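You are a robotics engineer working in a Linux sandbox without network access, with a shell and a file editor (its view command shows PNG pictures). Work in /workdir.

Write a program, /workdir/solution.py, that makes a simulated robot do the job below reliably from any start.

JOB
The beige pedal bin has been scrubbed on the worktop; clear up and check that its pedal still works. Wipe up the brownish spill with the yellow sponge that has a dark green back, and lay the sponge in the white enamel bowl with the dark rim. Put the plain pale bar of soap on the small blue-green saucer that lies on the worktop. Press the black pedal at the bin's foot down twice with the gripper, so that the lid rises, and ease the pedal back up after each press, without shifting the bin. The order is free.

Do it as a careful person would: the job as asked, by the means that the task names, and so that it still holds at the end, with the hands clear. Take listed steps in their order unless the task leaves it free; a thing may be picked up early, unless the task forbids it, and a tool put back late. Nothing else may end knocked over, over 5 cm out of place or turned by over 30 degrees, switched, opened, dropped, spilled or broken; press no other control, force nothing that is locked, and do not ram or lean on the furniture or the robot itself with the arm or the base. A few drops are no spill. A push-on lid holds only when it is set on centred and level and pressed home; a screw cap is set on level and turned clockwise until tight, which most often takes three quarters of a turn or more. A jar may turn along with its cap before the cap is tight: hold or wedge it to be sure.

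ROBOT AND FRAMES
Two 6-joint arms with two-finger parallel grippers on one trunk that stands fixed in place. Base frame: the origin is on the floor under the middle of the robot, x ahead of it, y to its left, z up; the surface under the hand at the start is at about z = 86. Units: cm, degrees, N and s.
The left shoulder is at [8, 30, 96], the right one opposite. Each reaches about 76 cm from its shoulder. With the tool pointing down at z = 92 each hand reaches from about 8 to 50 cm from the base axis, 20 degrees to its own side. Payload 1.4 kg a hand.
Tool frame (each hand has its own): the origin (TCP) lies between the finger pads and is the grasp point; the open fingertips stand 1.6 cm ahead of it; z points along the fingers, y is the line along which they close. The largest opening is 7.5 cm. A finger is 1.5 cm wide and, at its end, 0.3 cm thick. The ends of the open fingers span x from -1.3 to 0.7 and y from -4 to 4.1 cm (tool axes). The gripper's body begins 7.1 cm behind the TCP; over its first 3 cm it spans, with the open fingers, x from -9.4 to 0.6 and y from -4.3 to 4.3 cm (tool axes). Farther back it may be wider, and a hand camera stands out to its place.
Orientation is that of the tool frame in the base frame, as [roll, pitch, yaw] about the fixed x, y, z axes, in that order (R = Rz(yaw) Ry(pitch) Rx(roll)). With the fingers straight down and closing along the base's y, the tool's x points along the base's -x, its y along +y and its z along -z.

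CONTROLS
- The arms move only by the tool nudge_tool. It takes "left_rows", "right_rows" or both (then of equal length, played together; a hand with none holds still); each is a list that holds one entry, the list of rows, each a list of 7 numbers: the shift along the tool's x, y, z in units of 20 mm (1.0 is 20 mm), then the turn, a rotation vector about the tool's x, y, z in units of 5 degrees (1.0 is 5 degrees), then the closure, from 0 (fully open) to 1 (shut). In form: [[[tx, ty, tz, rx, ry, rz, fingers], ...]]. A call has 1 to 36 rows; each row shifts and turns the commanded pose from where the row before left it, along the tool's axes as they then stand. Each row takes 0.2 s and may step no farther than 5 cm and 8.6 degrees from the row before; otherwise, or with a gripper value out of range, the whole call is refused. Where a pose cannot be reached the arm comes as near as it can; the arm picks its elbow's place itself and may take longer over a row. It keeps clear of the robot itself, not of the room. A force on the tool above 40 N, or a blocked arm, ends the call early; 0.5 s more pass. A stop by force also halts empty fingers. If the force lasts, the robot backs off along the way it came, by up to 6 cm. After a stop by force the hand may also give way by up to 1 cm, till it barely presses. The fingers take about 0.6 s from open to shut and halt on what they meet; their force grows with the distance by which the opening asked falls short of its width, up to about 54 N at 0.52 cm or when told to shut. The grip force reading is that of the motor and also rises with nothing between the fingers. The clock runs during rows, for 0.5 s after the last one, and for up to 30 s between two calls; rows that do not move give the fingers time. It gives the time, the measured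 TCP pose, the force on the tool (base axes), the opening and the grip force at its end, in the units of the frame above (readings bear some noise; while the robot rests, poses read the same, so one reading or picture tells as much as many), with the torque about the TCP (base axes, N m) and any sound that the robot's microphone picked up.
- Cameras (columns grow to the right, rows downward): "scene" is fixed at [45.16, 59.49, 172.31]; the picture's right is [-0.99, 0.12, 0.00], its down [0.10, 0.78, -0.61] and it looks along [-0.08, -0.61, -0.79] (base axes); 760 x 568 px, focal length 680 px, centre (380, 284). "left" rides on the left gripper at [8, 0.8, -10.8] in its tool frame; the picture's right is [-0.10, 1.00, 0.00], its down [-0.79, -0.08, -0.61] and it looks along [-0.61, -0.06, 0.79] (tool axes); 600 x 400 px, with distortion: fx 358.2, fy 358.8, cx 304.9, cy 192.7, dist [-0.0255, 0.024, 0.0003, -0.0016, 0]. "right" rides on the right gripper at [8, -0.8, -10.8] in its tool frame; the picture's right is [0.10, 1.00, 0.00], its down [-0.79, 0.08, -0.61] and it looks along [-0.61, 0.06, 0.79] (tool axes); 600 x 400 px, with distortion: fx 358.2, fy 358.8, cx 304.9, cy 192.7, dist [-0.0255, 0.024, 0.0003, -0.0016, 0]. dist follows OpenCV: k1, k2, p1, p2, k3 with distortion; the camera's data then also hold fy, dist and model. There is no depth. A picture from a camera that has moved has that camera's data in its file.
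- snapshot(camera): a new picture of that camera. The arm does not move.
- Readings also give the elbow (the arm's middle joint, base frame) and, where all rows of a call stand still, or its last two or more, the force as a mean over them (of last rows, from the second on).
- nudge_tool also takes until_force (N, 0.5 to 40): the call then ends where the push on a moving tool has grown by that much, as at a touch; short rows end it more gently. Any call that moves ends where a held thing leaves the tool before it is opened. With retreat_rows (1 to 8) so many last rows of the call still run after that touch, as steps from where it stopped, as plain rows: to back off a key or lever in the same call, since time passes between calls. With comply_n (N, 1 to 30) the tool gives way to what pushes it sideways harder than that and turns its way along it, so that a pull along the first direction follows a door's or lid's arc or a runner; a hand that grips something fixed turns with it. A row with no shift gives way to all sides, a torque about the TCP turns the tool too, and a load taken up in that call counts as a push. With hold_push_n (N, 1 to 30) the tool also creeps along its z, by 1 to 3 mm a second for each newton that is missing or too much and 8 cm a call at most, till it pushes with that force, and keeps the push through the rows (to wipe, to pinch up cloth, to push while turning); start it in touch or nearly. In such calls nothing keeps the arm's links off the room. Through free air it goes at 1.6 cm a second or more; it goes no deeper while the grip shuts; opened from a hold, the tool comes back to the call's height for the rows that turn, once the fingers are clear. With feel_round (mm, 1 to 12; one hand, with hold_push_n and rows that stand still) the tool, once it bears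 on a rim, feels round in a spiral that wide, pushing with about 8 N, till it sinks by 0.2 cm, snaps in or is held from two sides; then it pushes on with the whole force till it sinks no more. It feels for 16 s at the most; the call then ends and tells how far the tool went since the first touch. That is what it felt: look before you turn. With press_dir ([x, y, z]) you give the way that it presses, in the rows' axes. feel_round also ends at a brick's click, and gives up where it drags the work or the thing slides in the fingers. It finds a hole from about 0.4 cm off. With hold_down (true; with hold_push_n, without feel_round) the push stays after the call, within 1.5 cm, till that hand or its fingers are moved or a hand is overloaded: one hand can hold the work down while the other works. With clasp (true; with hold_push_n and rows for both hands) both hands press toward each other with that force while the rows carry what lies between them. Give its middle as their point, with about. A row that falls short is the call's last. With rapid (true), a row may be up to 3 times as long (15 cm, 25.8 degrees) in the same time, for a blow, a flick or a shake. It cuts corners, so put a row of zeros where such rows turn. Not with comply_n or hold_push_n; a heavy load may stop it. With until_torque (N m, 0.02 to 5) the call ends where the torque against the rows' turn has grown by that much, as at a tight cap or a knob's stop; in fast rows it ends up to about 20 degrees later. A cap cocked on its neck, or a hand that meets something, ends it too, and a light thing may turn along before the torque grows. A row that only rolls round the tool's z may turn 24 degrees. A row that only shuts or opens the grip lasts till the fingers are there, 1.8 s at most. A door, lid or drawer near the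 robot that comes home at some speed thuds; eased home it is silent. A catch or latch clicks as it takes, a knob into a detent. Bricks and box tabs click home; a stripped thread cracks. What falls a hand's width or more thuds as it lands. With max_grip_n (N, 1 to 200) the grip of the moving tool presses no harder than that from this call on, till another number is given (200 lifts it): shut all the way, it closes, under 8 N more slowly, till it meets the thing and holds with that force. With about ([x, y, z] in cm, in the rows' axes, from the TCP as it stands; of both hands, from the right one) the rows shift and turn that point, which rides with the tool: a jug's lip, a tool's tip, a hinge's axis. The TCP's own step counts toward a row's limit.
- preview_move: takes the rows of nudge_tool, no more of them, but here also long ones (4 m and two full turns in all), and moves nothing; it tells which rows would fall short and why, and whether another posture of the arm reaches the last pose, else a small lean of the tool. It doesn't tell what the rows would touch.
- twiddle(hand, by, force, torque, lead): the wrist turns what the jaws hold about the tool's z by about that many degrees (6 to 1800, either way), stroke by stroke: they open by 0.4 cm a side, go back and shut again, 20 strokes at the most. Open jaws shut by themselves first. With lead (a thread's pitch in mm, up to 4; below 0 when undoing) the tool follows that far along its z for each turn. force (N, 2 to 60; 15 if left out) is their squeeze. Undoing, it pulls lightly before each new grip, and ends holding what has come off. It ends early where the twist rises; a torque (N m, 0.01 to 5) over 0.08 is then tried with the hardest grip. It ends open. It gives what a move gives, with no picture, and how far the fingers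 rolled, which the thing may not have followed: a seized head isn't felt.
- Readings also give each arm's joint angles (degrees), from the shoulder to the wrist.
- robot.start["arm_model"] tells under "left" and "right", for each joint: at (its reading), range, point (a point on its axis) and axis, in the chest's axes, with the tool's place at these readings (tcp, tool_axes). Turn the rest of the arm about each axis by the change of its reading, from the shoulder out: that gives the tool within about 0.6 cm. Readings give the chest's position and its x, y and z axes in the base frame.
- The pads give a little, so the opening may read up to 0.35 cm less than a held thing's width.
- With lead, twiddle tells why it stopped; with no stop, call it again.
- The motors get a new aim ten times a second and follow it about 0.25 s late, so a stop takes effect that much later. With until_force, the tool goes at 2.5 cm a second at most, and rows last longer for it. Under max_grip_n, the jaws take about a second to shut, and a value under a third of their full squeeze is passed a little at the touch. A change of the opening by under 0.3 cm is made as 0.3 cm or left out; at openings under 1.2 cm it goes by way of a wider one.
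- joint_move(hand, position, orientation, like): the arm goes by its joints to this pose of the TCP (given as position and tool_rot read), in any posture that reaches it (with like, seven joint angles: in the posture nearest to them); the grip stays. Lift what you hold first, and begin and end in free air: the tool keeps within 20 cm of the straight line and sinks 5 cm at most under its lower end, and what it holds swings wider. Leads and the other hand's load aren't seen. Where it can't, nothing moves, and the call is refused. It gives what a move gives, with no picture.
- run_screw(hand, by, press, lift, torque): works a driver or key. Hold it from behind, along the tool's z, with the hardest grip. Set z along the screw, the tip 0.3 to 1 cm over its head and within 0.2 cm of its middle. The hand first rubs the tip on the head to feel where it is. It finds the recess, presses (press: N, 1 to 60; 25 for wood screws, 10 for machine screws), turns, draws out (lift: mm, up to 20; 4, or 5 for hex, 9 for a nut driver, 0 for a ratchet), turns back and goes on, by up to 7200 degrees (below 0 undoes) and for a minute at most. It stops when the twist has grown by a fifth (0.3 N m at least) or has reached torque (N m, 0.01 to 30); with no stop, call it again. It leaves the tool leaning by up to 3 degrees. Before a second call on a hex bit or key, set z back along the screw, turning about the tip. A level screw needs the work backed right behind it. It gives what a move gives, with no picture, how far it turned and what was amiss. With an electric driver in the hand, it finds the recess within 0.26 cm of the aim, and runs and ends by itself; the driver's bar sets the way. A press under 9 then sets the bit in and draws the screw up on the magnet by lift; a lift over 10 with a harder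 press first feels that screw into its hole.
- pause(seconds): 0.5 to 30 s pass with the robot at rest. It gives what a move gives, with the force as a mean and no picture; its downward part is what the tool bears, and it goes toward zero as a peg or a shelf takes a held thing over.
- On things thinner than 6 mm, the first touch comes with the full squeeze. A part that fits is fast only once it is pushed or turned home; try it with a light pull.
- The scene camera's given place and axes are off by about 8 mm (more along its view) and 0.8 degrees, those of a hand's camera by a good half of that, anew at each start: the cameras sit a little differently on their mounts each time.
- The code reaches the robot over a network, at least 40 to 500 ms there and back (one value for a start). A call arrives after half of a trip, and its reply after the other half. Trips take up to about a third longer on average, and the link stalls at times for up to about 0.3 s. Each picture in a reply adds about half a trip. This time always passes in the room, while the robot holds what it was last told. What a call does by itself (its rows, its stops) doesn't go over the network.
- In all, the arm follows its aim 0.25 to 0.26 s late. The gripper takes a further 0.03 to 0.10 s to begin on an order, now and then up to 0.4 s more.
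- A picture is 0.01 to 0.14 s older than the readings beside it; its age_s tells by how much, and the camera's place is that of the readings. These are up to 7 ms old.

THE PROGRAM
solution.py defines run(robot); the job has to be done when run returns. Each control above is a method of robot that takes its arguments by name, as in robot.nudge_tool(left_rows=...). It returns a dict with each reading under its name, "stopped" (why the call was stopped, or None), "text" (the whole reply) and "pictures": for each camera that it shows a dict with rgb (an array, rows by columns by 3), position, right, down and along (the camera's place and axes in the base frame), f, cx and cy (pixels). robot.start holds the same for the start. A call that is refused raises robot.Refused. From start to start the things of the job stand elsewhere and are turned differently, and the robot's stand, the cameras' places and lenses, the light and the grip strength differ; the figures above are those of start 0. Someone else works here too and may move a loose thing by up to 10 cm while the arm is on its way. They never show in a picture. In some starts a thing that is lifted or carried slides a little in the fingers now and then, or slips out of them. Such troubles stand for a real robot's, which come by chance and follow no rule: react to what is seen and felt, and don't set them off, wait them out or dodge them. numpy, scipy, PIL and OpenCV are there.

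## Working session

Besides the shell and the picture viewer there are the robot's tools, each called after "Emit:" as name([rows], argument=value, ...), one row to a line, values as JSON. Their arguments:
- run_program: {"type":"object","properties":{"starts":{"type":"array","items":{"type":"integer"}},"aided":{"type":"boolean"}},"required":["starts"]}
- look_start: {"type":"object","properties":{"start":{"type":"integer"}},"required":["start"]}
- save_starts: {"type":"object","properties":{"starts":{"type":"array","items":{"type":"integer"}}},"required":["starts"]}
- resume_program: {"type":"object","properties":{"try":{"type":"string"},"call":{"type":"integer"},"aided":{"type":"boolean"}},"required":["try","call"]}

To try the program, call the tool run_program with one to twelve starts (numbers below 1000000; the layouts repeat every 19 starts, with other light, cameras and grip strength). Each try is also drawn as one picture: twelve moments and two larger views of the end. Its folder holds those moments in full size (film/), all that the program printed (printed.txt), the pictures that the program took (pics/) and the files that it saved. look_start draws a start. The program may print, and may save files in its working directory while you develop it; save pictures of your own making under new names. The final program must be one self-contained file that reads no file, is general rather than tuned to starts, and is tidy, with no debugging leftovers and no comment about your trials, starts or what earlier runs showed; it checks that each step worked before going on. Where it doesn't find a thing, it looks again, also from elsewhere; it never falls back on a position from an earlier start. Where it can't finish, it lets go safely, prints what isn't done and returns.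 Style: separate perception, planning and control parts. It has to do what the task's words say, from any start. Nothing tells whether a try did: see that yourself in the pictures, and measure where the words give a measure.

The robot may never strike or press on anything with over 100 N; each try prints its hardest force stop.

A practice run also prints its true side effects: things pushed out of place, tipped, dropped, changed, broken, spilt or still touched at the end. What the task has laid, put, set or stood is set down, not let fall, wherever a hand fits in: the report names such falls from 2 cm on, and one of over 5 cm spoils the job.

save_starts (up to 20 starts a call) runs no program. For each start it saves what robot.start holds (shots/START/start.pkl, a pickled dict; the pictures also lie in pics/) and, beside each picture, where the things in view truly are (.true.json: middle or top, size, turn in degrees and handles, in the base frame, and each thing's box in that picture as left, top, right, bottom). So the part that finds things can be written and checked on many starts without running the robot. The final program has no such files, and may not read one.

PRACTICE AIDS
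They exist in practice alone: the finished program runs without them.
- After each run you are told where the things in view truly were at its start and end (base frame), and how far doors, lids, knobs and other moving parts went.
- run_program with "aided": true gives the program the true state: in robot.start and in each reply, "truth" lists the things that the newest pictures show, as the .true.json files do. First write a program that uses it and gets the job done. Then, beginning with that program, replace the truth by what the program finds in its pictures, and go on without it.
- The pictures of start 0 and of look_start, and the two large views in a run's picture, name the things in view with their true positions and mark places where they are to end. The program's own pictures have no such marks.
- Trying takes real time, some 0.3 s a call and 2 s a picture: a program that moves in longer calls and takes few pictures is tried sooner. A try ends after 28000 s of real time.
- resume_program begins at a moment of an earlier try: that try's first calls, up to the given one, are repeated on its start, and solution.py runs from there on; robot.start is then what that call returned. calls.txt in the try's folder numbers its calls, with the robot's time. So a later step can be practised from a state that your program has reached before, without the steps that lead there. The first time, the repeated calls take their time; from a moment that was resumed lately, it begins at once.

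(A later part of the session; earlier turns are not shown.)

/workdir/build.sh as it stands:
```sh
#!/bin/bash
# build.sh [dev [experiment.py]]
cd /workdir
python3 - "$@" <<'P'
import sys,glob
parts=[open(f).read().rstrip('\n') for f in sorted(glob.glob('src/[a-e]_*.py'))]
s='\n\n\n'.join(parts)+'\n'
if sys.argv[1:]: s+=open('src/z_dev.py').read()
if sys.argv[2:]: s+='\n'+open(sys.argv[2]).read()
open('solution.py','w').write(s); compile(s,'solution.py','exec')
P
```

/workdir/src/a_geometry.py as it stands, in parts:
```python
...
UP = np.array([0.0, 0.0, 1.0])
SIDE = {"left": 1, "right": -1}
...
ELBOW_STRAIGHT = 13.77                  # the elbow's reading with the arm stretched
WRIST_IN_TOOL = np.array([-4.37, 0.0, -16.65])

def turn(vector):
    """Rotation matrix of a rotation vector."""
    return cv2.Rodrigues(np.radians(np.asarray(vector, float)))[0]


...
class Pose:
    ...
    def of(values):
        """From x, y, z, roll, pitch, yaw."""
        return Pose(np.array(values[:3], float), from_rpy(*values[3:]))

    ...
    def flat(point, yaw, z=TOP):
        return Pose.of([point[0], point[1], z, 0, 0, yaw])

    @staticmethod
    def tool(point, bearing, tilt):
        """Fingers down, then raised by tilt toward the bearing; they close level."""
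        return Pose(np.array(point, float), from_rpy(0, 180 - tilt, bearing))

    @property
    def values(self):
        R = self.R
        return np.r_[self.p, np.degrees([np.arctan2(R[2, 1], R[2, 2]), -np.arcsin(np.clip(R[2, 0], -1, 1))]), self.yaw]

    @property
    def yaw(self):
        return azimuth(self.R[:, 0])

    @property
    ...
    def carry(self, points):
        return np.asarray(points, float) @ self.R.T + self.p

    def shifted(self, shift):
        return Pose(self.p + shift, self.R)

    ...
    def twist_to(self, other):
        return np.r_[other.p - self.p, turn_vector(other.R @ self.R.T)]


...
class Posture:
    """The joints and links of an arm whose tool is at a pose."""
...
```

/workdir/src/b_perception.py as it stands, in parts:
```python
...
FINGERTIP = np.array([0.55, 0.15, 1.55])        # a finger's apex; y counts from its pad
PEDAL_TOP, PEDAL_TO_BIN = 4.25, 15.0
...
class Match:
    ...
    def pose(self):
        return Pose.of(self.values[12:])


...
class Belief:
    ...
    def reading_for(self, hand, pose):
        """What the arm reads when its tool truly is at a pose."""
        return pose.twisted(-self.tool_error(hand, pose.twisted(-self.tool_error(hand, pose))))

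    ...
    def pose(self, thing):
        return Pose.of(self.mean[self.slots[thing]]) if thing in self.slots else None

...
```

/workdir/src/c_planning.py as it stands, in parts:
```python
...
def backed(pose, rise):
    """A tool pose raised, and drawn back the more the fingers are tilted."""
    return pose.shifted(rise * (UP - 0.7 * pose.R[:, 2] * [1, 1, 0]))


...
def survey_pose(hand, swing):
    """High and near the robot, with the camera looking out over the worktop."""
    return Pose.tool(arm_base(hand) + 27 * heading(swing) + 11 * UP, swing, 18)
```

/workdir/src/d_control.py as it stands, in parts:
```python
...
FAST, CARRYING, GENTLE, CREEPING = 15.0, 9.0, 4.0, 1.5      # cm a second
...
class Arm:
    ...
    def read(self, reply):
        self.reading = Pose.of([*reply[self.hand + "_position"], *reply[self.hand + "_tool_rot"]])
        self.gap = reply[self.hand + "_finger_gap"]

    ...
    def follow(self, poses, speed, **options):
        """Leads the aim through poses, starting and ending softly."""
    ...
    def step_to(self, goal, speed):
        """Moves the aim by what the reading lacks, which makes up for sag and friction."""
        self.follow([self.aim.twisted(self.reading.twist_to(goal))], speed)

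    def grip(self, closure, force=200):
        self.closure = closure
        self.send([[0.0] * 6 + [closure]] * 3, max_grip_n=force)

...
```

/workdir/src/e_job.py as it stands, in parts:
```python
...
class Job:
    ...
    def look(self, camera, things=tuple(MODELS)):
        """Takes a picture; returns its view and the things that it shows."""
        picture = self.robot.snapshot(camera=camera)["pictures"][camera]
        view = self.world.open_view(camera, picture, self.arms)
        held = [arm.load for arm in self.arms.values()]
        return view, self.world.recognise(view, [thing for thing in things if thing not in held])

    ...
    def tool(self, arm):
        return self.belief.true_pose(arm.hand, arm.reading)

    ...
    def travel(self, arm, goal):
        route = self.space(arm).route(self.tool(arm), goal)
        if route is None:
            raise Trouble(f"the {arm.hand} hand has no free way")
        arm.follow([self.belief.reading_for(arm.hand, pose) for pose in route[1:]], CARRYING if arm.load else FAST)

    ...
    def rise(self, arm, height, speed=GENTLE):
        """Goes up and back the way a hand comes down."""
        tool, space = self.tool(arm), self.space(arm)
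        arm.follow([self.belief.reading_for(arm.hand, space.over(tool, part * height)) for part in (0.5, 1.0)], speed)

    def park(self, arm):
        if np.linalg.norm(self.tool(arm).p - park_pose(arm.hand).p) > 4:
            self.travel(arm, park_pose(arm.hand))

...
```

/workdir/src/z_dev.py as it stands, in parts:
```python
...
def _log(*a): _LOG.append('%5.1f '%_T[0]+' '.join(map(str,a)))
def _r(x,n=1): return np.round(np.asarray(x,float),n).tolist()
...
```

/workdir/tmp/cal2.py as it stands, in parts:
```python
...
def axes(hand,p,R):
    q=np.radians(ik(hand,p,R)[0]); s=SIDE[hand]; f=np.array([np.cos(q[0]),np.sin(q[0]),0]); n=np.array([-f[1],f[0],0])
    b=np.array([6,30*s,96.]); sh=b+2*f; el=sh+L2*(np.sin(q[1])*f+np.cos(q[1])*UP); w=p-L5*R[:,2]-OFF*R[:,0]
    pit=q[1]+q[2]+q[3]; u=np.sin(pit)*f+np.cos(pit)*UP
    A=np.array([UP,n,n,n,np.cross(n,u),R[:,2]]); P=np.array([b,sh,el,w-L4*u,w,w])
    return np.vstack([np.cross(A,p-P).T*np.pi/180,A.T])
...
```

View /workdir/runs/005_start0/film.png

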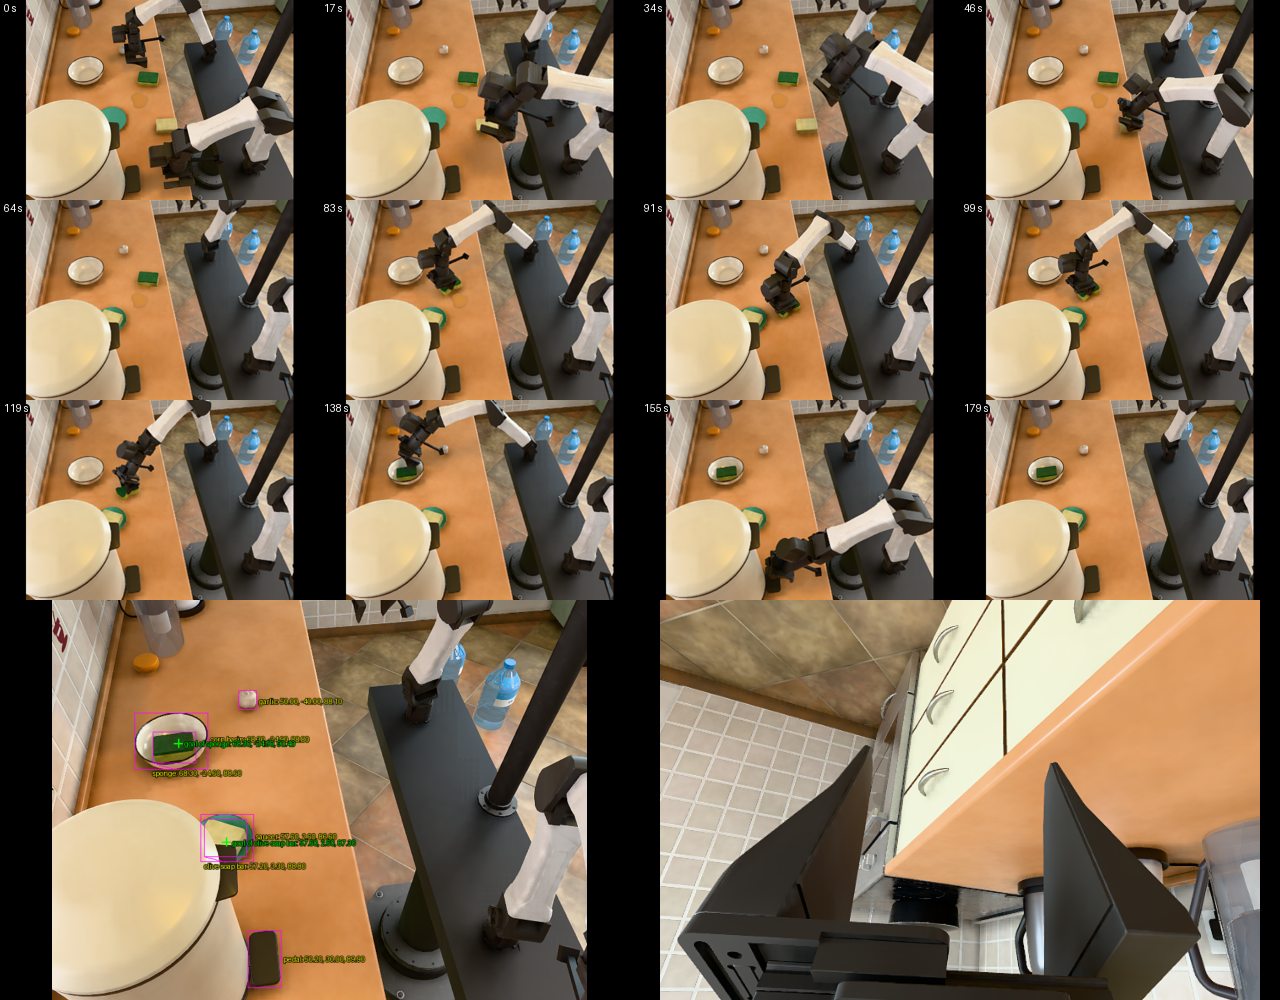

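```bash
cd /workdir && cut -c1-230 runs/005_start0/log.txt | sed 's/, /,/g' | grep -v -E 'step_to|travel|rise' | cut -c1-190
```

```text
  1.8   #1 l n6 [30.59,30.23,97.25] lag [-0.14,0.02,-0.34] [0.0,0.9,-0.0] f [-1.0,0.1,-2.0] gap 7.5 0.1 
  3.7   #2 r n6 [39.63,-29.96,97.18] lag [-0.11,-0.02,-0.37] [-0.0,0.9,0.0] f [-3.2,-0.6,-3.3] gap 7.5 0.1 
  3.7 survey
  7.2   #3 l n14 [14.67,53.43,102.03] lag [0.12,-0.06,0.03] [-0.3,0.4,0.0] f [2.3,1.8,1.0] gap 7.5 0.0 
 10.7   #4 r n14 [14.69,-53.51,101.95] lag [0.14,-0.02,-0.05] [0.3,0.2,0.3] f [3.3,-2.6,2.4] gap 7.5 0.0 
 10.7 #5 look scene ['bowl','pedal','saucer','soap','sponge'] bowl[69.3,-24.5,86.0,0.3] pedal[50.1,29.9,86.0,0.9] saucer[58.0,2.5,86.0,0.7] soap[35.3,8.9,86.0,-3.3] sponge[40.3,-18.1,86.0,-1
 14.4   #6 l n10 [31.26,39.16,106.95] lag [-0.11,-0.07,-0.05] [-0.1,-0.3,0.0] f [-3.5,0.4,-3.2] gap 7.5 0.0 
 14.4 #7 look left ['pedal'] pedal[50.3,29.8,86.0,1.0] | err  pedal[0.3,-0.2] bowl[1.2,0.3] saucer[0.6,-0.1] sponge[1.1,-0.3] soap[0.7,-0.5]
 16.8   #8 l n7 [31.81,22.92,106.71] lag [-0.01,-0.01,-0.02] [-0.2,0.1,-0.2] f [-2.0,1.8,-3.1] gap 7.5 0.1 
 16.8 #9 look left ['pedal','saucer','soap','sponge'] pedal[50.2,30.0,86.0,1.0] saucer[58.1,2.8,86.0,1.0] soap[35.4,9.1,86.0,-3.2] sponge[40.3,-18.1,86.0,-11.9] | err  pedal[0.2,0.0] bowl[1.
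 19.1   #10 l n6 [24.66,11.2,106.83] lag [-0.08,0.03,0.05] [-0.4,-0.2,-0.1] f [-1.9,3.1,-2.5] gap 7.5 0.1 
 19.1 #11 look left ['saucer','soap','sponge'] saucer[58.2,2.9,86.0,0.8] soap[35.4,9.2,86.0,-3.5] sponge[40.3,-18.0,86.0,-12.4] | err  pedal[0.4,0.1] bowl[1.0,0.5] saucer[0.6,0.3] sponge[0.9
 22.3   #12 r n10 [31.41,-39.25,107.03] lag [0.04,-0.02,0.03] [0.0,0.0,-0.2] f [1.2,0.7,0.9] gap 7.5 0.1 
 22.3 #13 look right ['bowl','sponge'] bowl[68.8,-24.8,86.0,-0.2] sponge[39.8,-18.2,86.0,-13.0] | err  pedal[0.2,-0.1] bowl[0.5,0.1] saucer[0.2,-0.1] sponge[0.4,-0.3] soap[0.4,-0.2]
 24.7   #14 r n7 [31.81,-23.03,107.08] lag [0.17,-0.14,-0.03] [-0.4,0.2,-0.2] f [-0.4,-2.3,-1.4] gap 7.5 0.0 
 24.7 #15 look right ['bowl','saucer','soap','sponge'] bowl[68.8,-25.1,86.0,-0.4] saucer[57.9,2.4,86.0,-0.1] soap[35.2,9.1,86.0,-4.2] sponge[39.7,-18.2,86.0,-13.8] | err  pedal[0.3,-0.1] bow
 27.1   #16 r n6 [24.86,-10.65,107.1] lag [0.15,-0.08,0.27] [0.2,-0.1,-0.4] f [-1.6,-2.5,-2.8] gap 7.5 0.1 
 27.1 #17 look right ['pedal','saucer','soap','sponge'] pedal[50.3,29.8,86.0,-0.0] saucer[57.8,2.4,86.0,-0.1] soap[35.1,9.1,86.0,-4.3] sponge[39.6,-18.3,86.0,-13.9] | err  pedal[0.3,-0.2] bo
 27.1 put_soap_on_saucer
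 27.1 lay soap saucer (0 1.2 2.2 2.8)
 27.1 take_for soap . (0 1.2 2.2 2.8)
 27.1 pick Grasp(hold=Hold(thing='soap',hand='left',tilt=35,offset=0),bearing=-4.281493764200576,lean=0)
 33.5   #18 r n21 [15.3,-53.26,101.78] lag [0.23,0.08,-0.01] [0.0,0.2,0.3] f [-1.0,0.4,-1.5] gap 7.5 0.1 
 36.0   #19 l n9 [31.93,9.49,95.35] lag [-0.04,-0.09,0.32] [-0.2,-0.1,-0.5] f [0.0,-0.5,1.0] gap 7.5 0.0 
 36.0 #20 look left ['bowl','saucer','soap','sponge'] bowl[68.7,-25.2,86.0,-0.3] saucer[57.9,2.4,86.0,-0.1] soap[35.1,9.1,86.0,-4.5] sponge[39.7,-18.2,86.0,-14.0] | err  pedal[0.4,-0.2] bowl
 37.9   #21 l n4 [33.49,9.87,92.63] lag [0.14,-0.0,0.45] [-0.1,-0.5,0.1] f [-0.9,-1.0,1.7] gap 7.5 0.1 
 39.0   #22 l n2 [33.8,9.66,91.25] lag [0.15,-0.08,0.39] [-0.2,-0.6,0.2] f [1.7,-2.6,1.7] gap 7.5 0.0 
 39.0 #23 look left ['saucer','soap'] saucer[58.0,2.3,86.0,-0.3] soap[35.2,9.1,86.0,-4.3] | err  pedal[0.4,-0.2] bowl[0.5,-0.4] saucer[0.4,-0.3] sponge[0.4,-0.4] soap[0.4,-0.2]
 40.7   #24 l n3 [34.58,9.73,89.65] lag [0.07,-0.03,0.46] [-0.1,-0.7,0.3] f [0.4,-3.1,2.1] gap 7.5 0.1 
 42.0   #25 l n3 [35.3,9.58,88.11] lag [0.13,-0.1,0.5] [-0.2,-0.4,0.2] f [-0.6,-0.4,1.9] gap 7.5 0.0 
 44.0   #26 l n3 [35.29,9.58,87.9] lag [0.12,-0.1,0.29] [-0.3,-0.3,-0.1] f [-1.1,-0.3,2.4] gap 5.46 33.3 
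 45.7   #27 l n5 [33.69,10.07,89.9] lag [-0.43,0.41,-1.01] [1.2,1.9,-0.4] f [1.5,-0.7,-2.5] gap 5.46 33.6 
 45.7 pick -> True
 45.7 take_for -> (left Hold(thing='soap',hand='left',tilt=35,offset=0))
 45.7 #28 look scene ['saucer'] saucer[57.9,2.3,86.0,-0.5] | err  pedal[0.4,-0.2] bowl[0.5,-0.3] saucer[0.3,-0.3] sponge[0.4,-0.4] soap[1.9,-0.7]
 45.7 set_down left [57.8,2.4,89.2]b-28t39 [56.7,3.0,92.2]b-28t39
 49.4   #29 l n14 [56.09,3.93,91.17] lag [-0.62,0.05,-0.58] [0.7,1.4,0.1] f [-0.1,-0.1,-2.1] gap 5.46 33.7 
 50.9   #30 l n3 [57.35,3.62,90.27] lag [-0.59,0.1,-0.46] [0.6,1.5,0.2] f [6.8,-3.8,0.3] gap 5.46 33.4 
 51.7   #31 l n1 [57.43,3.6,89.98] lag [-0.51,0.08,-0.25] [0.6,1.2,0.2] f [0.0,-0.2,-0.1] gap 5.46 33.3 
 52.6   #32 l n1 [57.43,3.63,89.53] lag [-0.51,0.11,-0.2] [0.5,1.1,0.2] f [0.8,-0.9,0.9] gap 5.46 33.0 
 53.5   #33 l n1 [57.57,3.57,89.4] lag [-0.37,0.05,0.17] [0.3,0.7,0.2] f [2.1,-1.3,0.6] gap 5.46 33.8 
 53.5 let_go left
 54.9   #34 l n3 [57.71,3.53,89.46] lag [-0.23,0.01,0.23] [0.2,0.4,-0.0] f [-3.5,1.1,-0.3] gap 7.48 0.0 
 57.6   #35 l n10 [54.9,4.93,95.21] lag [-0.03,-0.03,-1.27] [0.6,1.0,-0.1] f [0.2,-0.2,-2.4] gap 7.48 0.1 
 57.6 #36 look left ['saucer','soap'] saucer[57.9,2.3,86.1,-0.5] soap[57.7,2.9,86.7,-27.7] | err  pedal[0.5,-0.3] bowl[0.5,-0.4] saucer[0.3,-0.3] sponge[0.4,-0.4] soap[0.5,-0.4]
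 57.6 wipe_spill
 57.6 take_for sponge . (0 1.0)
 57.6 pick Grasp(hold=Hold(thing='sponge',hand='right',tilt=10,offset=0),bearing=-14.08781206506616,lean=0)
 64.4   #37 l n26 [14.51,53.13,101.96] lag [0.25,0.08,0.06] [0.2,-0.0,-0.0] f [1.8,2.8,1.5] gap 7.48 0.1 
 68.5   #38 r n17 [38.7,-17.67,95.34] lag [-0.01,-0.18,0.1] [0.3,0.0,-0.2] f [-6.2,-2.4,-2.0] gap 7.5 0.1 
 68.5 #39 look right ['bowl','soap','sponge'] bowl[68.7,-25.4,86.0,-0.4] soap[57.7,2.9,86.8,-27.6] sponge[39.7,-18.3,86.0,-14.2] | err  pedal[0.5,-0.3] bowl[0.4,-0.5] saucer[0.3,-0.4] sponge
 70.3   #40 r n4 [39.19,-17.51,93.12] lag [0.12,-0.03,0.56] [0.4,-0.4,-0.2] f [0.3,0.1,1.9] gap 7.5 0.1 
 71.6   #41 r n3 [39.18,-17.5,91.35] lag [0.11,0.18,0.44] [0.4,-0.9,-0.2] f [-3.8,-1.4,1.3] gap 7.5 0.0 
 71.6 #42 look right ['sponge'] sponge[39.7,-18.3,86.0,-14.2] | err  pedal[0.5,-0.3] bowl[0.4,-0.5] saucer[0.3,-0.4] sponge[0.3,-0.4] soap[0.5,-0.4]
 73.2   #43 r n3 [39.38,-17.66,89.67] lag [0.06,0.31,0.36] [0.3,-0.3,-0.0] f [-2.2,0.3,1.2] gap 7.5 0.1 
 74.2   #44 r n2 [39.68,-17.94,88.31] lag [0.15,0.21,0.4] [0.3,-0.4,-0.0] f [1.8,1.2,1.1] gap 7.5 0.1 
 77.7   #45 r n3 [39.61,-17.98,88.17] lag [0.08,0.17,0.26] [0.4,-0.3,0.2] f [1.2,1.9,2.9] gap 4.37 7.4 
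 79.3   #46 r n5 [39.14,-17.97,90.44] lag [-0.14,-0.09,-0.72] [-0.3,1.0,0.1] f [-1.0,-0.5,-2.7] gap 4.2 7.3 
 79.3 pick -> True
 79.3 take_for -> (right Hold(thing='sponge',hand='right',tilt=10,offset=0))
 81.8   #47 r n9 [48.25,-14.28,91.53] lag [0.08,-0.14,0.36] [-0.1,-0.5,-0.8] f [-5.8,-2.4,-1.5] gap 4.2 7.0 
 83.0   #48 r n3 [48.5,-14.0,89.56] lag [0.24,-0.1,0.54] [0.1,-0.5,-0.4] f [-5.3,-2.9,-0.2] gap 4.2 7.6 
 83.9   #49 r n1 [48.49,-14.02,89.22] lag [0.23,-0.12,0.7] [0.0,-0.7,-0.4] f [0.3,0.2,0.1] gap 4.2 7.8 
 84.8   #50 r n1 [48.4,-14.04,88.64] lag [0.14,-0.14,0.62] [0.0,-0.5,-0.4] f [1.4,-0.4,0.4] gap 4.2 7.4 
 85.6   #51 r n1 [48.47,-14.02,88.31] lag [0.21,-0.12,0.79] [0.0,-0.7,-0.4] f [-2.6,-0.7,1.5] gap 4.2 7.2 
 86.5   #52 r n1 [48.48,-13.99,88.11] lag [0.22,-0.09,1.09] [0.0,-0.7,-0.3] f [1.6,0.4,2.6] gap 4.2 7.7 
 91.1   #53 r n20 [41.37,-1.12,88.12] lag [0.82,-0.48,1.13] [0.3,-1.9,-0.4] f [-4.0,-6.2,0.8] gap 4.2 7.8 
 91.1 #54 look scene []  | err  pedal[0.5,-0.3] bowl[0.4,-0.5] saucer[0.3,-0.4] sponge[-1.8,-16.8] soap[0.5,-0.4]
 92.6   #55 r n3 [42.03,-0.61,88.1] lag [-0.05,-0.86,1.1] [-0.9,-0.2,-0.3] f [-7.0,-6.5,1.4] gap 4.2 7.9 
 92.6 #56 look scene []  | err  pedal[0.5,-0.3] bowl[0.4,-0.5] saucer[0.3,-0.4] sponge[-2.3,-17.3] soap[0.5,-0.4]
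 97.5   #57 r n20 [49.82,-12.02,88.03] lag [-0.18,1.07,1.05] [1.8,-0.7,0.2] f [-4.4,-0.5,1.3] gap 4.2 7.3 
 97.5 #58 look scene []  | err  pedal[0.5,-0.3] bowl[0.4,-0.5] saucer[0.3,-0.4] sponge[-9.9,-6.5] soap[0.5,-0.4]
 99.0   #59 r n3 [49.58,-12.4,87.91] lag [1.11,1.57,0.93] [2.7,-2.9,0.2] f [7.2,4.8,4.3] gap 4.2 7.6 
 99.0 #60 look scene []  | err  pedal[0.5,-0.3] bowl[0.4,-0.5] saucer[0.3,-0.4] sponge[-9.7,-6.2] soap[0.5,-0.4]
 99.0 let_go right
100.7   #61 r n3 [49.23,-12.42,87.85] lag [0.76,1.55,0.87] [2.8,-2.5,0.3] f [2.7,2.6,1.9] gap 7.48 0.1 
103.6   #62 r n11 [48.28,-13.17,93.89] lag [-0.05,-0.1,-0.96] [-0.8,1.4,0.1] f [0.2,0.5,-2.2] gap 7.5 0.0 
105.8   #63 r n8 [29.63,-15.69,106.77] lag [0.48,0.22,-0.06] [0.2,0.4,0.3] f [3.0,0.3,1.8] gap 7.5 0.1 
105.8 #64 look right ['bowl','soap','sponge'] bowl[68.7,-25.4,86.0,-0.0] soap[57.6,3.0,86.8,-27.6] sponge[49.7,-12.7,86.0,29.0] | err  pedal[0.5,-0.3] bowl[0.4,-0.5] saucer[0.3,-0.4] sponge[
105.8 put_sponge_in_bowl
105.8 lay sponge bowl (0 1.2 2.2 3.2)
105.8 take_for sponge . (0 1.2 2.2 3.2)
105.8 pick Grasp(hold=Hold(thing='sponge',hand='right',tilt=40,offset=0),bearing=29.02641916391325,lean=0)
109.1   #65 r n8 [46.71,-13.71,95.86] lag [0.07,0.06,0.58] [0.1,-0.0,-0.4] f [-5.1,-1.1,0.5] gap 7.5 0.1 
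109.1 #66 look right ['bowl','soap','sponge'] bowl[68.7,-25.4,86.0,-0.1] soap[57.6,3.0,86.8,-27.7] sponge[49.7,-12.7,86.0,29.7] | err  pedal[0.5,-0.3] bowl[0.4,-0.5] saucer[0.3,-0.4] sponge[
111.3   #67 r n5 [48.02,-13.13,92.85] lag [0.19,0.14,0.6] [0.1,-0.4,-0.5] f [3.5,1.2,1.2] gap 7.5 0.1 
112.4   #68 r n2 [48.16,-13.02,91.36] lag [-0.01,0.06,0.32] [-0.2,0.0,-0.3] f [-2.5,0.2,0.7] gap 7.5 0.0 
112.4 #69 look right ['bowl','soap','sponge'] bowl[68.8,-25.4,86.0,-0.2] soap[57.7,3.0,86.8,-27.6] sponge[49.8,-12.6,86.0,29.8] | err  pedal[0.5,-0.3] bowl[0.5,-0.5] saucer[0.4,-0.4] sponge[
114.1   #70 r n3 [49.08,-12.59,89.8] lag [0.02,-0.11,0.14] [-0.3,0.1,-0.3] f [1.1,0.2,0.6] gap 7.5 0.0 
115.2   #71 r n2 [49.55,-12.19,88.74] lag [-0.05,-0.2,0.4] [-0.1,-0.1,-0.1] f [-2.3,-1.2,0.8] gap 7.5 0.0 
119.0   #72 r n3 [49.86,-12.04,88.93] lag [0.26,-0.05,0.59] [0.2,-0.8,-0.1] f [-3.1,-2.2,1.6] gap 3.89 6.7 
120.7   #73 r n5 [48.61,-12.66,91.27] lag [-0.07,0.05,-0.66] [-0.3,0.8,-0.2] f [2.6,1.8,-1.2] gap 3.55 8.1 
120.7 pick -> True
120.7 take_for -> (right Hold(thing='sponge',hand='right',tilt=40,offset=0))
120.7 #74 look scene ['bowl'] bowl[68.7,-25.4,86.0,-0.4] | err  pedal[0.5,-0.3] bowl[0.4,-0.5] saucer[0.4,-0.4] sponge[1.4,0.2] soap[0.4,-0.3]
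120.7 set_down right [68.8,-25.4,90.7]b4t44 [66.2,-25.6,96.0]b4t44
125.1   #75 r n17 [66.22,-24.78,96.19] lag [-0.06,0.27,0.19] [-0.1,0.4,0.8] f [3.4,0.4,2.2] gap 3.55 8.0 
126.9   #76 r n6 [68.09,-24.94,92.75] lag [-0.1,0.25,0.76] [0.1,-0.3,0.6] f [-1.0,0.7,1.2] gap 3.55 7.5 
127.8   #77 r n1 [68.03,-24.97,92.17] lag [-0.16,0.22,0.68] [0.1,-0.2,0.6] f [0.6,0.3,2.3] gap 3.55 7.3 
128.6   #78 r n1 [68.18,-24.95,91.8] lag [-0.01,0.24,0.81] [0.1,-0.4,0.5] f [-0.3,0.5,1.8] gap 3.55 7.9 
129.5   #79 r n1 [68.04,-24.96,91.05] lag [-0.15,0.23,0.56] [0.1,-0.0,0.6] f [-0.1,-0.2,1.2] gap 3.55 7.4 
130.3   #80 r n1 [68.2,-24.96,90.87] lag [0.01,0.23,0.88] [0.1,-0.4,0.5] f [0.7,-0.1,0.5] gap 3.55 8.1 
131.2   #81 r n1 [68.31,-24.94,90.28] lag [0.12,0.25,0.79] [0.1,-0.7,0.5] f [3.4,0.3,1.4] gap 3.55 7.5 
132.0   #82 r n1 [68.47,-24.94,90.02] lag [0.28,0.25,1.03] [0.1,-1.0,0.5] f [-3.0,0.2,0.7] gap 3.55 8.0 
132.9   #83 r n1 [68.59,-24.95,89.92] lag [0.4,0.24,1.43] [0.2,-1.4,0.6] f [1.5,0.4,2.9] gap 3.55 7.8 
132.9 let_go right
134.3   #84 r n3 [68.58,-24.94,89.84] lag [0.39,0.25,1.35] [0.1,-1.4,0.4] f [0.4,-0.3,1.7] gap 7.46 0.0 
137.5   #85 r n12 [65.31,-25.17,95.82] lag [0.23,0.0,-1.01] [-0.1,1.0,0.1] f [10.1,1.2,1.3] gap 7.46 0.0 
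137.5 #86 look right ['bowl'] bowl[68.7,-25.3,86.0,-0.2] | err  pedal[0.5,-0.3] bowl[0.4,-0.4] saucer[0.3,-0.3] sponge[0.3,-0.8] soap[0.4,-0.3]
137.5 press_pedal
142.9   #87 r n22 [15.31,-53.59,102.04] lag [0.31,-0.27,0.1] [-0.3,-0.1,0.2] f [1.5,-0.1,1.1] gap 7.46 0.1 
146.7   #88 l n15 [45.44,30.11,98.74] lag [-0.09,0.09,0.31] [-0.0,0.1,0.1] f [-0.4,0.7,0.3] gap 7.48 0.1 
146.7 #89 look left []  | err  pedal[0.5,-0.3] bowl[0.4,-0.4] saucer[0.4,-0.3] sponge[0.3,-0.8] soap[0.4,-0.3]
148.9   #90 l n3 [45.45,30.12,98.71] lag [-0.08,0.1,0.28] [-0.0,0.2,0.1] f [-1.2,0.7,0.3] gap 0.0 41.3 
150.9   #91 l n7 [48.08,29.99,94.2] lag [0.11,0.03,0.57] [-0.1,-0.4,-0.1] f [-1.4,0.9,4.6] gap 0.0 41.5 
152.2   #92 l n3 [49.12,30.11,92.28] lag [0.05,0.06,0.45] [-0.3,-0.6,-0.1] f [-1.0,0.0,1.7] gap 0.0 41.8 
153.0   #93 l n1 [49.12,30.11,91.82] lag [0.05,0.06,0.49] [-0.3,-0.5,-0.1] f [0.0,-0.4,2.2] gap 0.0 41.0 
153.9   #94 l n1 [49.15,30.12,91.35] lag [0.08,0.07,0.52] [-0.3,-0.5,-0.1] f [0.6,-0.4,2.1] gap 0.0 41.5 
154.8   #95 l n1 [49.5,30.07,91.26] lag [0.43,0.02,0.93] [-0.2,-1.6,-0.1] f [-0.7,0.5,3.0] gap 0.0 41.7 
155.6   #96 l n1 [49.86,30.08,91.24] lag [0.79,0.03,1.41] [-0.2,-2.6,-0.1] f [0.4,-0.5,4.1] gap 0.0 41.3 
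156.5   #97 l n1 [50.26,30.13,91.22] lag [1.19,0.08,1.89] [-0.2,-3.7,-0.1] f [3.6,0.3,4.7] gap 0.0 41.8 
157.3   #98 l n1 [50.52,30.1,91.17] lag [1.45,0.05,2.34] [-0.2,-4.4,-0.1] f [0.1,0.4,4.5] gap 0.0 41.2 
158.2   #99 l n1 [50.98,30.07,91.14] lag [1.91,0.02,2.81] [-0.2,-5.6,-0.2] f [1.8,0.6,4.9] gap 0.0 41.8 
159.0   #100 l n1 [51.24,30.04,91.08] lag [2.17,-0.01,3.25] [-0.2,-6.6,-0.2] f [0.6,-0.5,6.5] gap 0.0 41.3 
159.9   #101 l n1 [51.41,30.05,91.05] lag [2.34,0.0,3.72] [-0.2,-7.3,-0.3] f [-4.0,0.9,8.7] gap 0.0 42.1 
160.7   #102 l n1 [51.42,30.07,91.02] lag [2.35,0.02,4.19] [-0.2,-7.7,-0.2] f [-3.1,1.1,10.0] gap 0.0 41.7 
161.6   #103 l n1 [51.44,30.08,90.96] lag [2.37,0.03,4.63] [-0.2,-8.1,-0.2] f [-7.4,1.1,12.9] gap 0.0 41.3 
162.4   #104 l n1 [51.66,30.06,90.92] lag [2.59,0.01,5.09] [-0.2,-8.9,-0.2] f [-9.5,0.4,14.1] gap 0.0 41.5 
162.4 #105 look scene []  | err  pedal[0.3,-0.3] bowl[0.4,-0.4] saucer[0.4,-0.3] sponge[0.3,-0.8] soap[0.4,-0.3]
164.1   #106 l n3 [51.65,30.05,90.96] lag [2.58,0.0,4.33] [-0.1,-8.9,-0.2] f [-9.1,-0.1,9.5] gap 0.0 40.9 
165.4   #107 l n3 [51.6,30.06,91.02] lag [2.53,0.01,3.59] [-0.1,-8.3,-0.2] f [-2.5,0.3,4.3] gap 0.0 41.6 
166.6   #108 l n3 [51.45,30.05,91.09] lag [2.38,0.0,2.86] [-0.1,-7.1,-0.2] f [-1.2,0.1,1.5] gap 0.0 41.5 
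167.9   #109 l n3 [51.0,30.03,91.14] lag [1.93,-0.02,2.11] [-0.2,-5.7,-0.2] f [0.0,0.5,1.1] gap 0.0 41.7 
169.1   #110 l n3 [50.39,30.09,91.23] lag [1.32,0.04,1.4] [-0.2,-3.9,-0.2] f [-1.0,-0.6,-0.2] gap 0.0 41.9 
170.4   #111 l n3 [49.91,30.04,91.3] lag [0.84,-0.01,0.67] [-0.2,-2.4,-0.2] f [-0.1,1.1,0.2] gap 0.0 41.8 
171.7   #112 l n3 [49.42,30.06,91.33] lag [0.35,0.01,-0.1] [-0.2,-0.7,-0.1] f [-0.4,0.7,-1.5] gap 0.0 42.2 
172.9   #113 l n3 [48.93,30.09,91.52] lag [-0.14,0.04,-0.71] [-0.2,0.9,-0.1] f [0.0,-0.6,-2.4] gap 0.0 41.4 
175.6   #114 l n10 [45.29,30.05,97.84] lag [-0.07,0.01,-0.7] [0.0,0.6,0.0] f [-0.9,0.5,-2.1] gap 0.0 41.1 
179.3   #115 l n15 [14.49,53.17,101.61] lag [0.21,0.07,-0.27] [-0.4,0.4,0.1] f [1.2,-0.1,-1.6] gap 0.0 41.7 
```

```bash
cd /workdir && cat > tmp/t_k.py <<'E'
import sys; exec(open('tmp/t_det.py').read().split("if __name__")[0])
rec=pickle.load(open(sys.argv[1]+'/rec.pkl','rb'))
rd=lambda r,h:Pose.of([*r[h+'_position'],*r[h+'_tool_rot']])
aim={h:rd(rec[0][2],h) for h in SIDE}; D=[];TQ=[];N=[]
for i,(n,k,r) in enumerate(rec):
    if n!='nudge_tool': continue
    h='left' if 'left_rows' in k else 'right'
    for row in k[h+'_rows'][0]: aim[h]=aim[h]@Pose(np.array(row[:3])*2,turn(np.array(row[3:6])*5))
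    P=Posture(h,rd(r,h)); dq=Posture(h,aim[h]).joints-P.joints
    J=np.vstack([np.cross(P.axes,P.tool.p-P.pivots).T/100,P.axes.T])
    tq=-J.T@np.r_[r[h+'_ft_force'],r[h+'_ft_torque']]
    D.append(dq);TQ.append(tq);N.append(i)
    if i>=92: print(i,dq.round(2),tq.round(2),r[h+'_joint angles'])
D=np.radians(D);TQ=np.array(TQ)
for j in range(6): print(j,np.polyfit(D[:,j],TQ[:,j],1).round(2),np.corrcoef(D[:,j],TQ[:,j])[0,1].round(2),np.degrees(D[:80,j]).std().round(2))
E
python3 tmp/t_k.py runs/005_start0
```

```text
92 [-0.26  0.61  0.04 -0.04  0.46 -0.05] [-0.    0.59  0.27 -0.02 -0.    0.  ] [-0.5, 7.7, 0.0, 120.2, 5.1, 89.5, 1.2]
93 [-0.26  0.61  0.2  -0.31  0.46 -0.05] [ 0.17  0.82  0.74  0.24 -0.08  0.03] [-0.5, 8.1, 0.0, 120.8, 4.1, 89.5, 1.2]
94 [-0.28  0.6   0.29 -0.39  0.47 -0.06] [ 0.16  0.85  0.92  0.38 -0.07  0.03] [-0.5, 8.6, 0.0, 121.3, 3.1, 89.5, 1.2]
95 [-0.17  0.8   0.39  0.42  0.38 -0.02] [-0.18  1.19  0.89  0.29  0.03 -0.02] [-0.4, 9.0, 0.0, 121.8, 1.3, 89.5, 1.2]
96 [-0.17  1.    0.7   0.9   0.35 -0.04] [ 0.22  1.67  1.59  0.63 -0.1   0.03] [-0.4, 9.3, 0.0, 122.1, -0.4, 89.5, 1.2]
97 [-0.26  1.16  0.99  1.55  0.42 -0.06] [-0.14  2.07  2.8   1.32  0.03  0.02] [-0.4, 9.8, 0.0, 122.4, -2.3, 89.5, 1.2]
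98 [-0.19  1.43  1.35  1.63  0.36 -0.04] [-0.19  1.81  1.63  0.62  0.03  0.04] [-0.4, 10.0, 0.0, 122.8, -3.6, 89.5, 1.2]
99 [-0.17  1.48  1.64  2.47  0.41 -0.05] [-0.23  2.16  2.39  1.1   0.06 -0.04] [-0.3, 10.6, 0.0, 123.1, -5.7, 89.6, 1.2]
100 [-0.1   1.84  1.64  3.13  0.34 -0.04] [ 0.24  2.83  2.66  1.17 -0.09  0.01] [-0.3, 10.9, 0.0, 123.6, -7.6, 89.6, 1.2]
101 [-0.16  2.32  1.77  3.22  0.47 -0.09] [-0.39  3.65  2.17  0.82  0.12 -0.05] [-0.4, 11.1, 0.0, 123.9, -8.7, 89.5, 1.2]
102 [-0.15  3.06  1.82  2.83  0.38 -0.04] [-0.44  4.27  2.96  1.23  0.11 -0.07] [-0.4, 11.0, 0.0, 124.4, -9.6, 89.5, 1.2]
103 [-0.17  3.75  1.84  2.51  0.38 -0.06] [-0.47  5.41  2.85  1.08  0.1  -0.03] [-0.4, 11.1, 0.0, 124.9, -10.5, 89.5, 1.2]
104 [-0.17  4.18  1.93  2.8   0.46 -0.08] [-0.15  5.77  2.59  0.9   0.02 -0.05] [-0.3, 11.4, 0.0, 125.2, -12.0, 89.6, 1.2]
106 [-0.1   3.09  1.2   4.61  0.31 -0.05] [ 0.1   3.96  1.11  0.34 -0.08 -0.03] [-0.3, 11.3, 0.0, 125.2, -11.8, 89.6, 1.2]
107 [-0.13  2.02  1.    5.29  0.34 -0.04] [-0.11  1.83  0.96  0.38  0.01 -0.02] [-0.3, 11.3, 0.0, 124.6, -10.5, 89.6, 1.2]
108 [-0.11  1.05  1.17  4.88  0.34 -0.06] [-0.05  0.72  0.34  0.17 -0.    0.02] [-0.4, 11.2, 0.0, 123.6, -8.4, 89.6, 1.2]
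109 [-0.1   0.61  0.78  4.31  0.36 -0.01] [-0.18  0.57  0.52  0.28  0.06 -0.05] [-0.3, 10.6, 0.0, 123.0, -5.8, 89.6, 1.2]
110 [-0.21  0.4   0.48  3.01  0.46 -0.1 ] [ 0.31  0.03 -0.23 -0.06 -0.15  0.02] [-0.4, 9.9, 0.0, 122.4, -2.7, 89.5, 1.2]
111 [-0.14  0.01  0.12  2.28  0.41 -0.08] [-0.45  0.17  0.14  0.1   0.15 -0.05] [-0.3, 9.5, 0.0, 121.8, -0.1, 89.6, 1.2]
112 [-0.15 -0.49 -0.12  1.31  0.35 -0.05] [-0.28 -0.55 -0.59 -0.21  0.1  -0.04] [-0.4, 9.1, 0.0, 120.9, 2.9, 89.6, 1.2]
113 [-0.17 -0.8  -0.28  0.18  0.3  -0.03] [ 0.29 -0.94 -0.85 -0.3  -0.13  0.02] [-0.4, 8.6, 0.0, 120.0, 5.8, 89.6, 1.2]
114 [-0.01 -0.51 -0.79  0.69 -0.01 -0.  ] [-0.2  -0.73 -0.99 -0.43  0.06 -0.  ] [-0.4, -3.0, 0.0, 116.9, 21.3, 89.5, 1.2]
115 [ 0.69 -0.64 -0.08  0.23 -0.54  0.57] [ 0.22 -0.32 -0.36  0.05 -0.15  0.11] [-70.1, -16.9, 0.0, 111.2, 62.4, 90.0, 1.5]
0 [39.7 -0. ] 0.62 0.28
1 [60.87  0.17] 0.82 0.86
2 [76.35 -0.31] 0.67 0.58
3 [8.6  0.07] 0.29 1.03
4 [-4.17  0.  ] -0.23 0.42
5 [8.25 0.01] 0.56 0.3
```

```bash
cd /workdir && ls runs/005_start0/pics/*.png | xargs -n1 basename | tr '\n' ' '; cat > tmp/show.py <<'E'
import sys,cv2,numpy as np,glob
d=sys.argv[1]; ims=[]
for n in sys.argv[2:]:
    f=glob.glob(f'{d}/pics/{int(n):03d}_*.png')[0]; im=cv2.resize(cv2.imread(f),(600,420),interpolation=cv2.INTER_AREA)
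    if 'scene' not in f: im=im[::-1,::-1].copy()
    cv2.putText(im,n,(5,22),0,.7,(0,0,255),2); ims.append(im)
c=3 if len(ims)>4 else 2
while len(ims)%c: ims.append(ims[0]*0)
cv2.imwrite('tmp/v.png',np.vstack([np.hstack(ims[i:i+c]) for i in range(0,len(ims),c)]))
E
python3 tmp/show.py runs/005_start0 36 56 64 69 86 89
```

```text
000_left.png 000_right.png 000_scene.png 006_scene.png 008_left.png 011_left.png 013_left.png 016_right.png 018_right.png 020_right.png 024_left.png 028_left.png 034_scene.png 044_left.png 048_right.png 052_right.png 067_scene.png 069_scene.png 071_scene.png 073_scene.png 078_right.png 080_right.png 084_right.png 090_scene.png 104_right.png 108_left.png 125_scene.png Traceback (most recent call last):
  File "/workdir/tmp/show.py", line 4, in <module>
    f=glob.glob(f'{d}/pics/{int(n):03d}_*.png')[0]; im=cv2.resize(cv2.imread(f),(600,420),interpolation=cv2.INTER_AREA)
      ~~~~~~~~~~~~~~~~~~~~~~~~~~~~~~~~~~~~~~~~~^^^
IndexError: list index out of range
```

View /workdir/tmp/v.png

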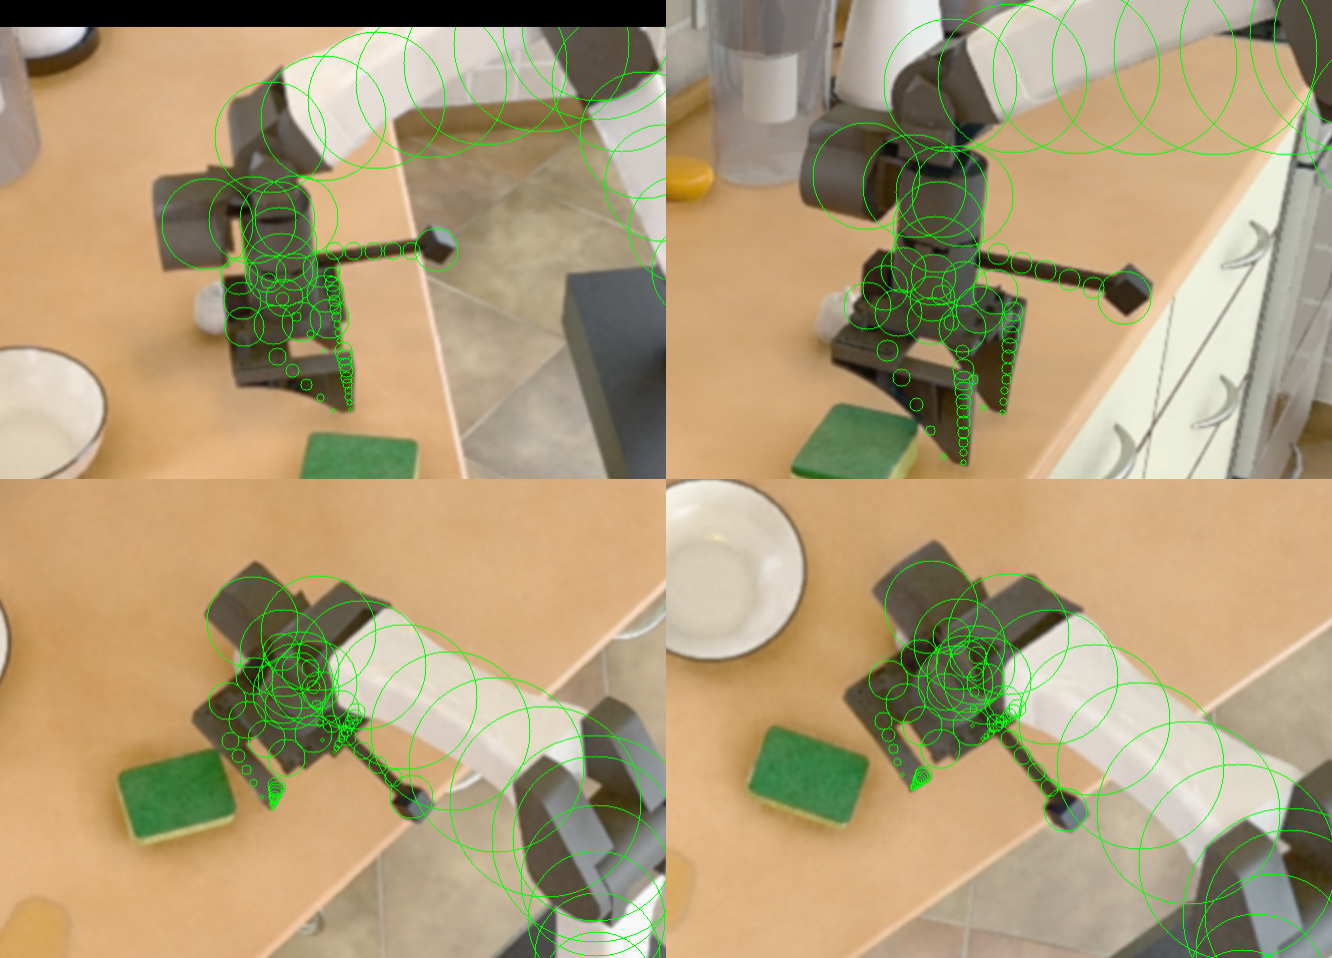

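```bash
cd /workdir && cat > tmp/show.py <<'E'
import sys,cv2,numpy as np,pickle
rec=pickle.load(open(sys.argv[1]+'/rec.pkl','rb')); ims=[]
for n in sys.argv[2:]:
    c,p=list(rec[int(n)][2]['pictures'].items())[0]; im=cv2.resize(np.asarray(p['rgb'],np.uint8)[...,::-1],(540,380),interpolation=cv2.INTER_AREA)
    if c!='scene': im=im[::-1,::-1].copy()
    cv2.putText(im,n,(5,22),0,.7,(0,0,255),2); ims.append(im)
c=3 if len(ims)>4 else 2
while len(ims)%c: ims.append(ims[0]*0)
cv2.imwrite('tmp/v.png',np.vstack([np.hstack(ims[i:i+c]) for i in range(0,len(ims),c)]))
E
python3 tmp/show.py runs/005_start0 36 56 64 69 86 89
python3 - <<'E'
s=open('/workdir/src/a_geometry.py').read()
s=s.replace('''WRIST_IN_TOOL =''','''JOINT_STIFFNESS = np.array([8000, 8000, 8000, 1000, 1000, 1000])    # N cm a radian
WRIST_IN_TOOL =''')
s=s.replace('''    @property
    def balls(self):''','''    def pressing(self, force):
        """The pose to aim at so that the soft joints keep this posture under a force that the tool exerts."""
        torques = np.cross(self.axes, self.tool.p - self.pivots) @ force
        aim = self.tool
        for pivot, axis, angle in list(zip(self.pivots, self.axes, np.degrees(torques / JOINT_STIFFNESS)))[::-1]:
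            aim = Pose(pivot, turn(angle * axis)) @ aim.shifted(-pivot)
        return aim

    @property
    def balls(self):''')
open('/workdir/src/a_geometry.py','w').write(s)
E
cat > tmp/x_pedal.py <<'E'
def experiment(self):
    for arm in self.arms.values(): self.rise(arm, 9.0, CARRYING)
    for arm in self.arms.values(): self.park(arm)
    self.look('scene'); arm=self.arms['left']
    self.travel(arm,survey_pose('left',0)); self.look('left')
    pedal=self.belief.pose('pedal')
    goal=Pose.tool([0,0,0],0,46); goal=goal.shifted(pedal.carry([-0.5,0,PEDAL_TOP])-goal.carry(FINGERTIP*[1,0,1]))
    self.travel(arm,backed(goal,4)); self.look('left'); arm.grip(1.0)
    self.step_to(arm,goal.shifted(2*UP)); self.step_to(arm,goal.shifted(.6*UP))
    g=self.belief.reading_for('left',goal)
    def push(F):
        gg=g.shifted((arm.reading.p[2]-g.p[2])*UP)
        arm.follow([Posture('left',gg).pressing(-F*UP)],3.0); _log('F',F,_r(gg.twist_to(arm.reading),2))
    z0=None
    for F in np.arange(2,35,2.):
        push(F)
        if F==4: z0=arm.reading.p[2]
        if z0 and z0-arm.reading.p[2]>2.4: break
    push(F+2)
    self.look('scene',[]); _log([ (t['name'],t.get('now')) for t in _REC[-1][2]['truth'] if 'now' in t])
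    for F in np.arange(F,-5,-2.): push(F)
    self.rise(arm,7)
E
./build.sh dev tmp/x_pedal.py
```

```text
(no output)
```

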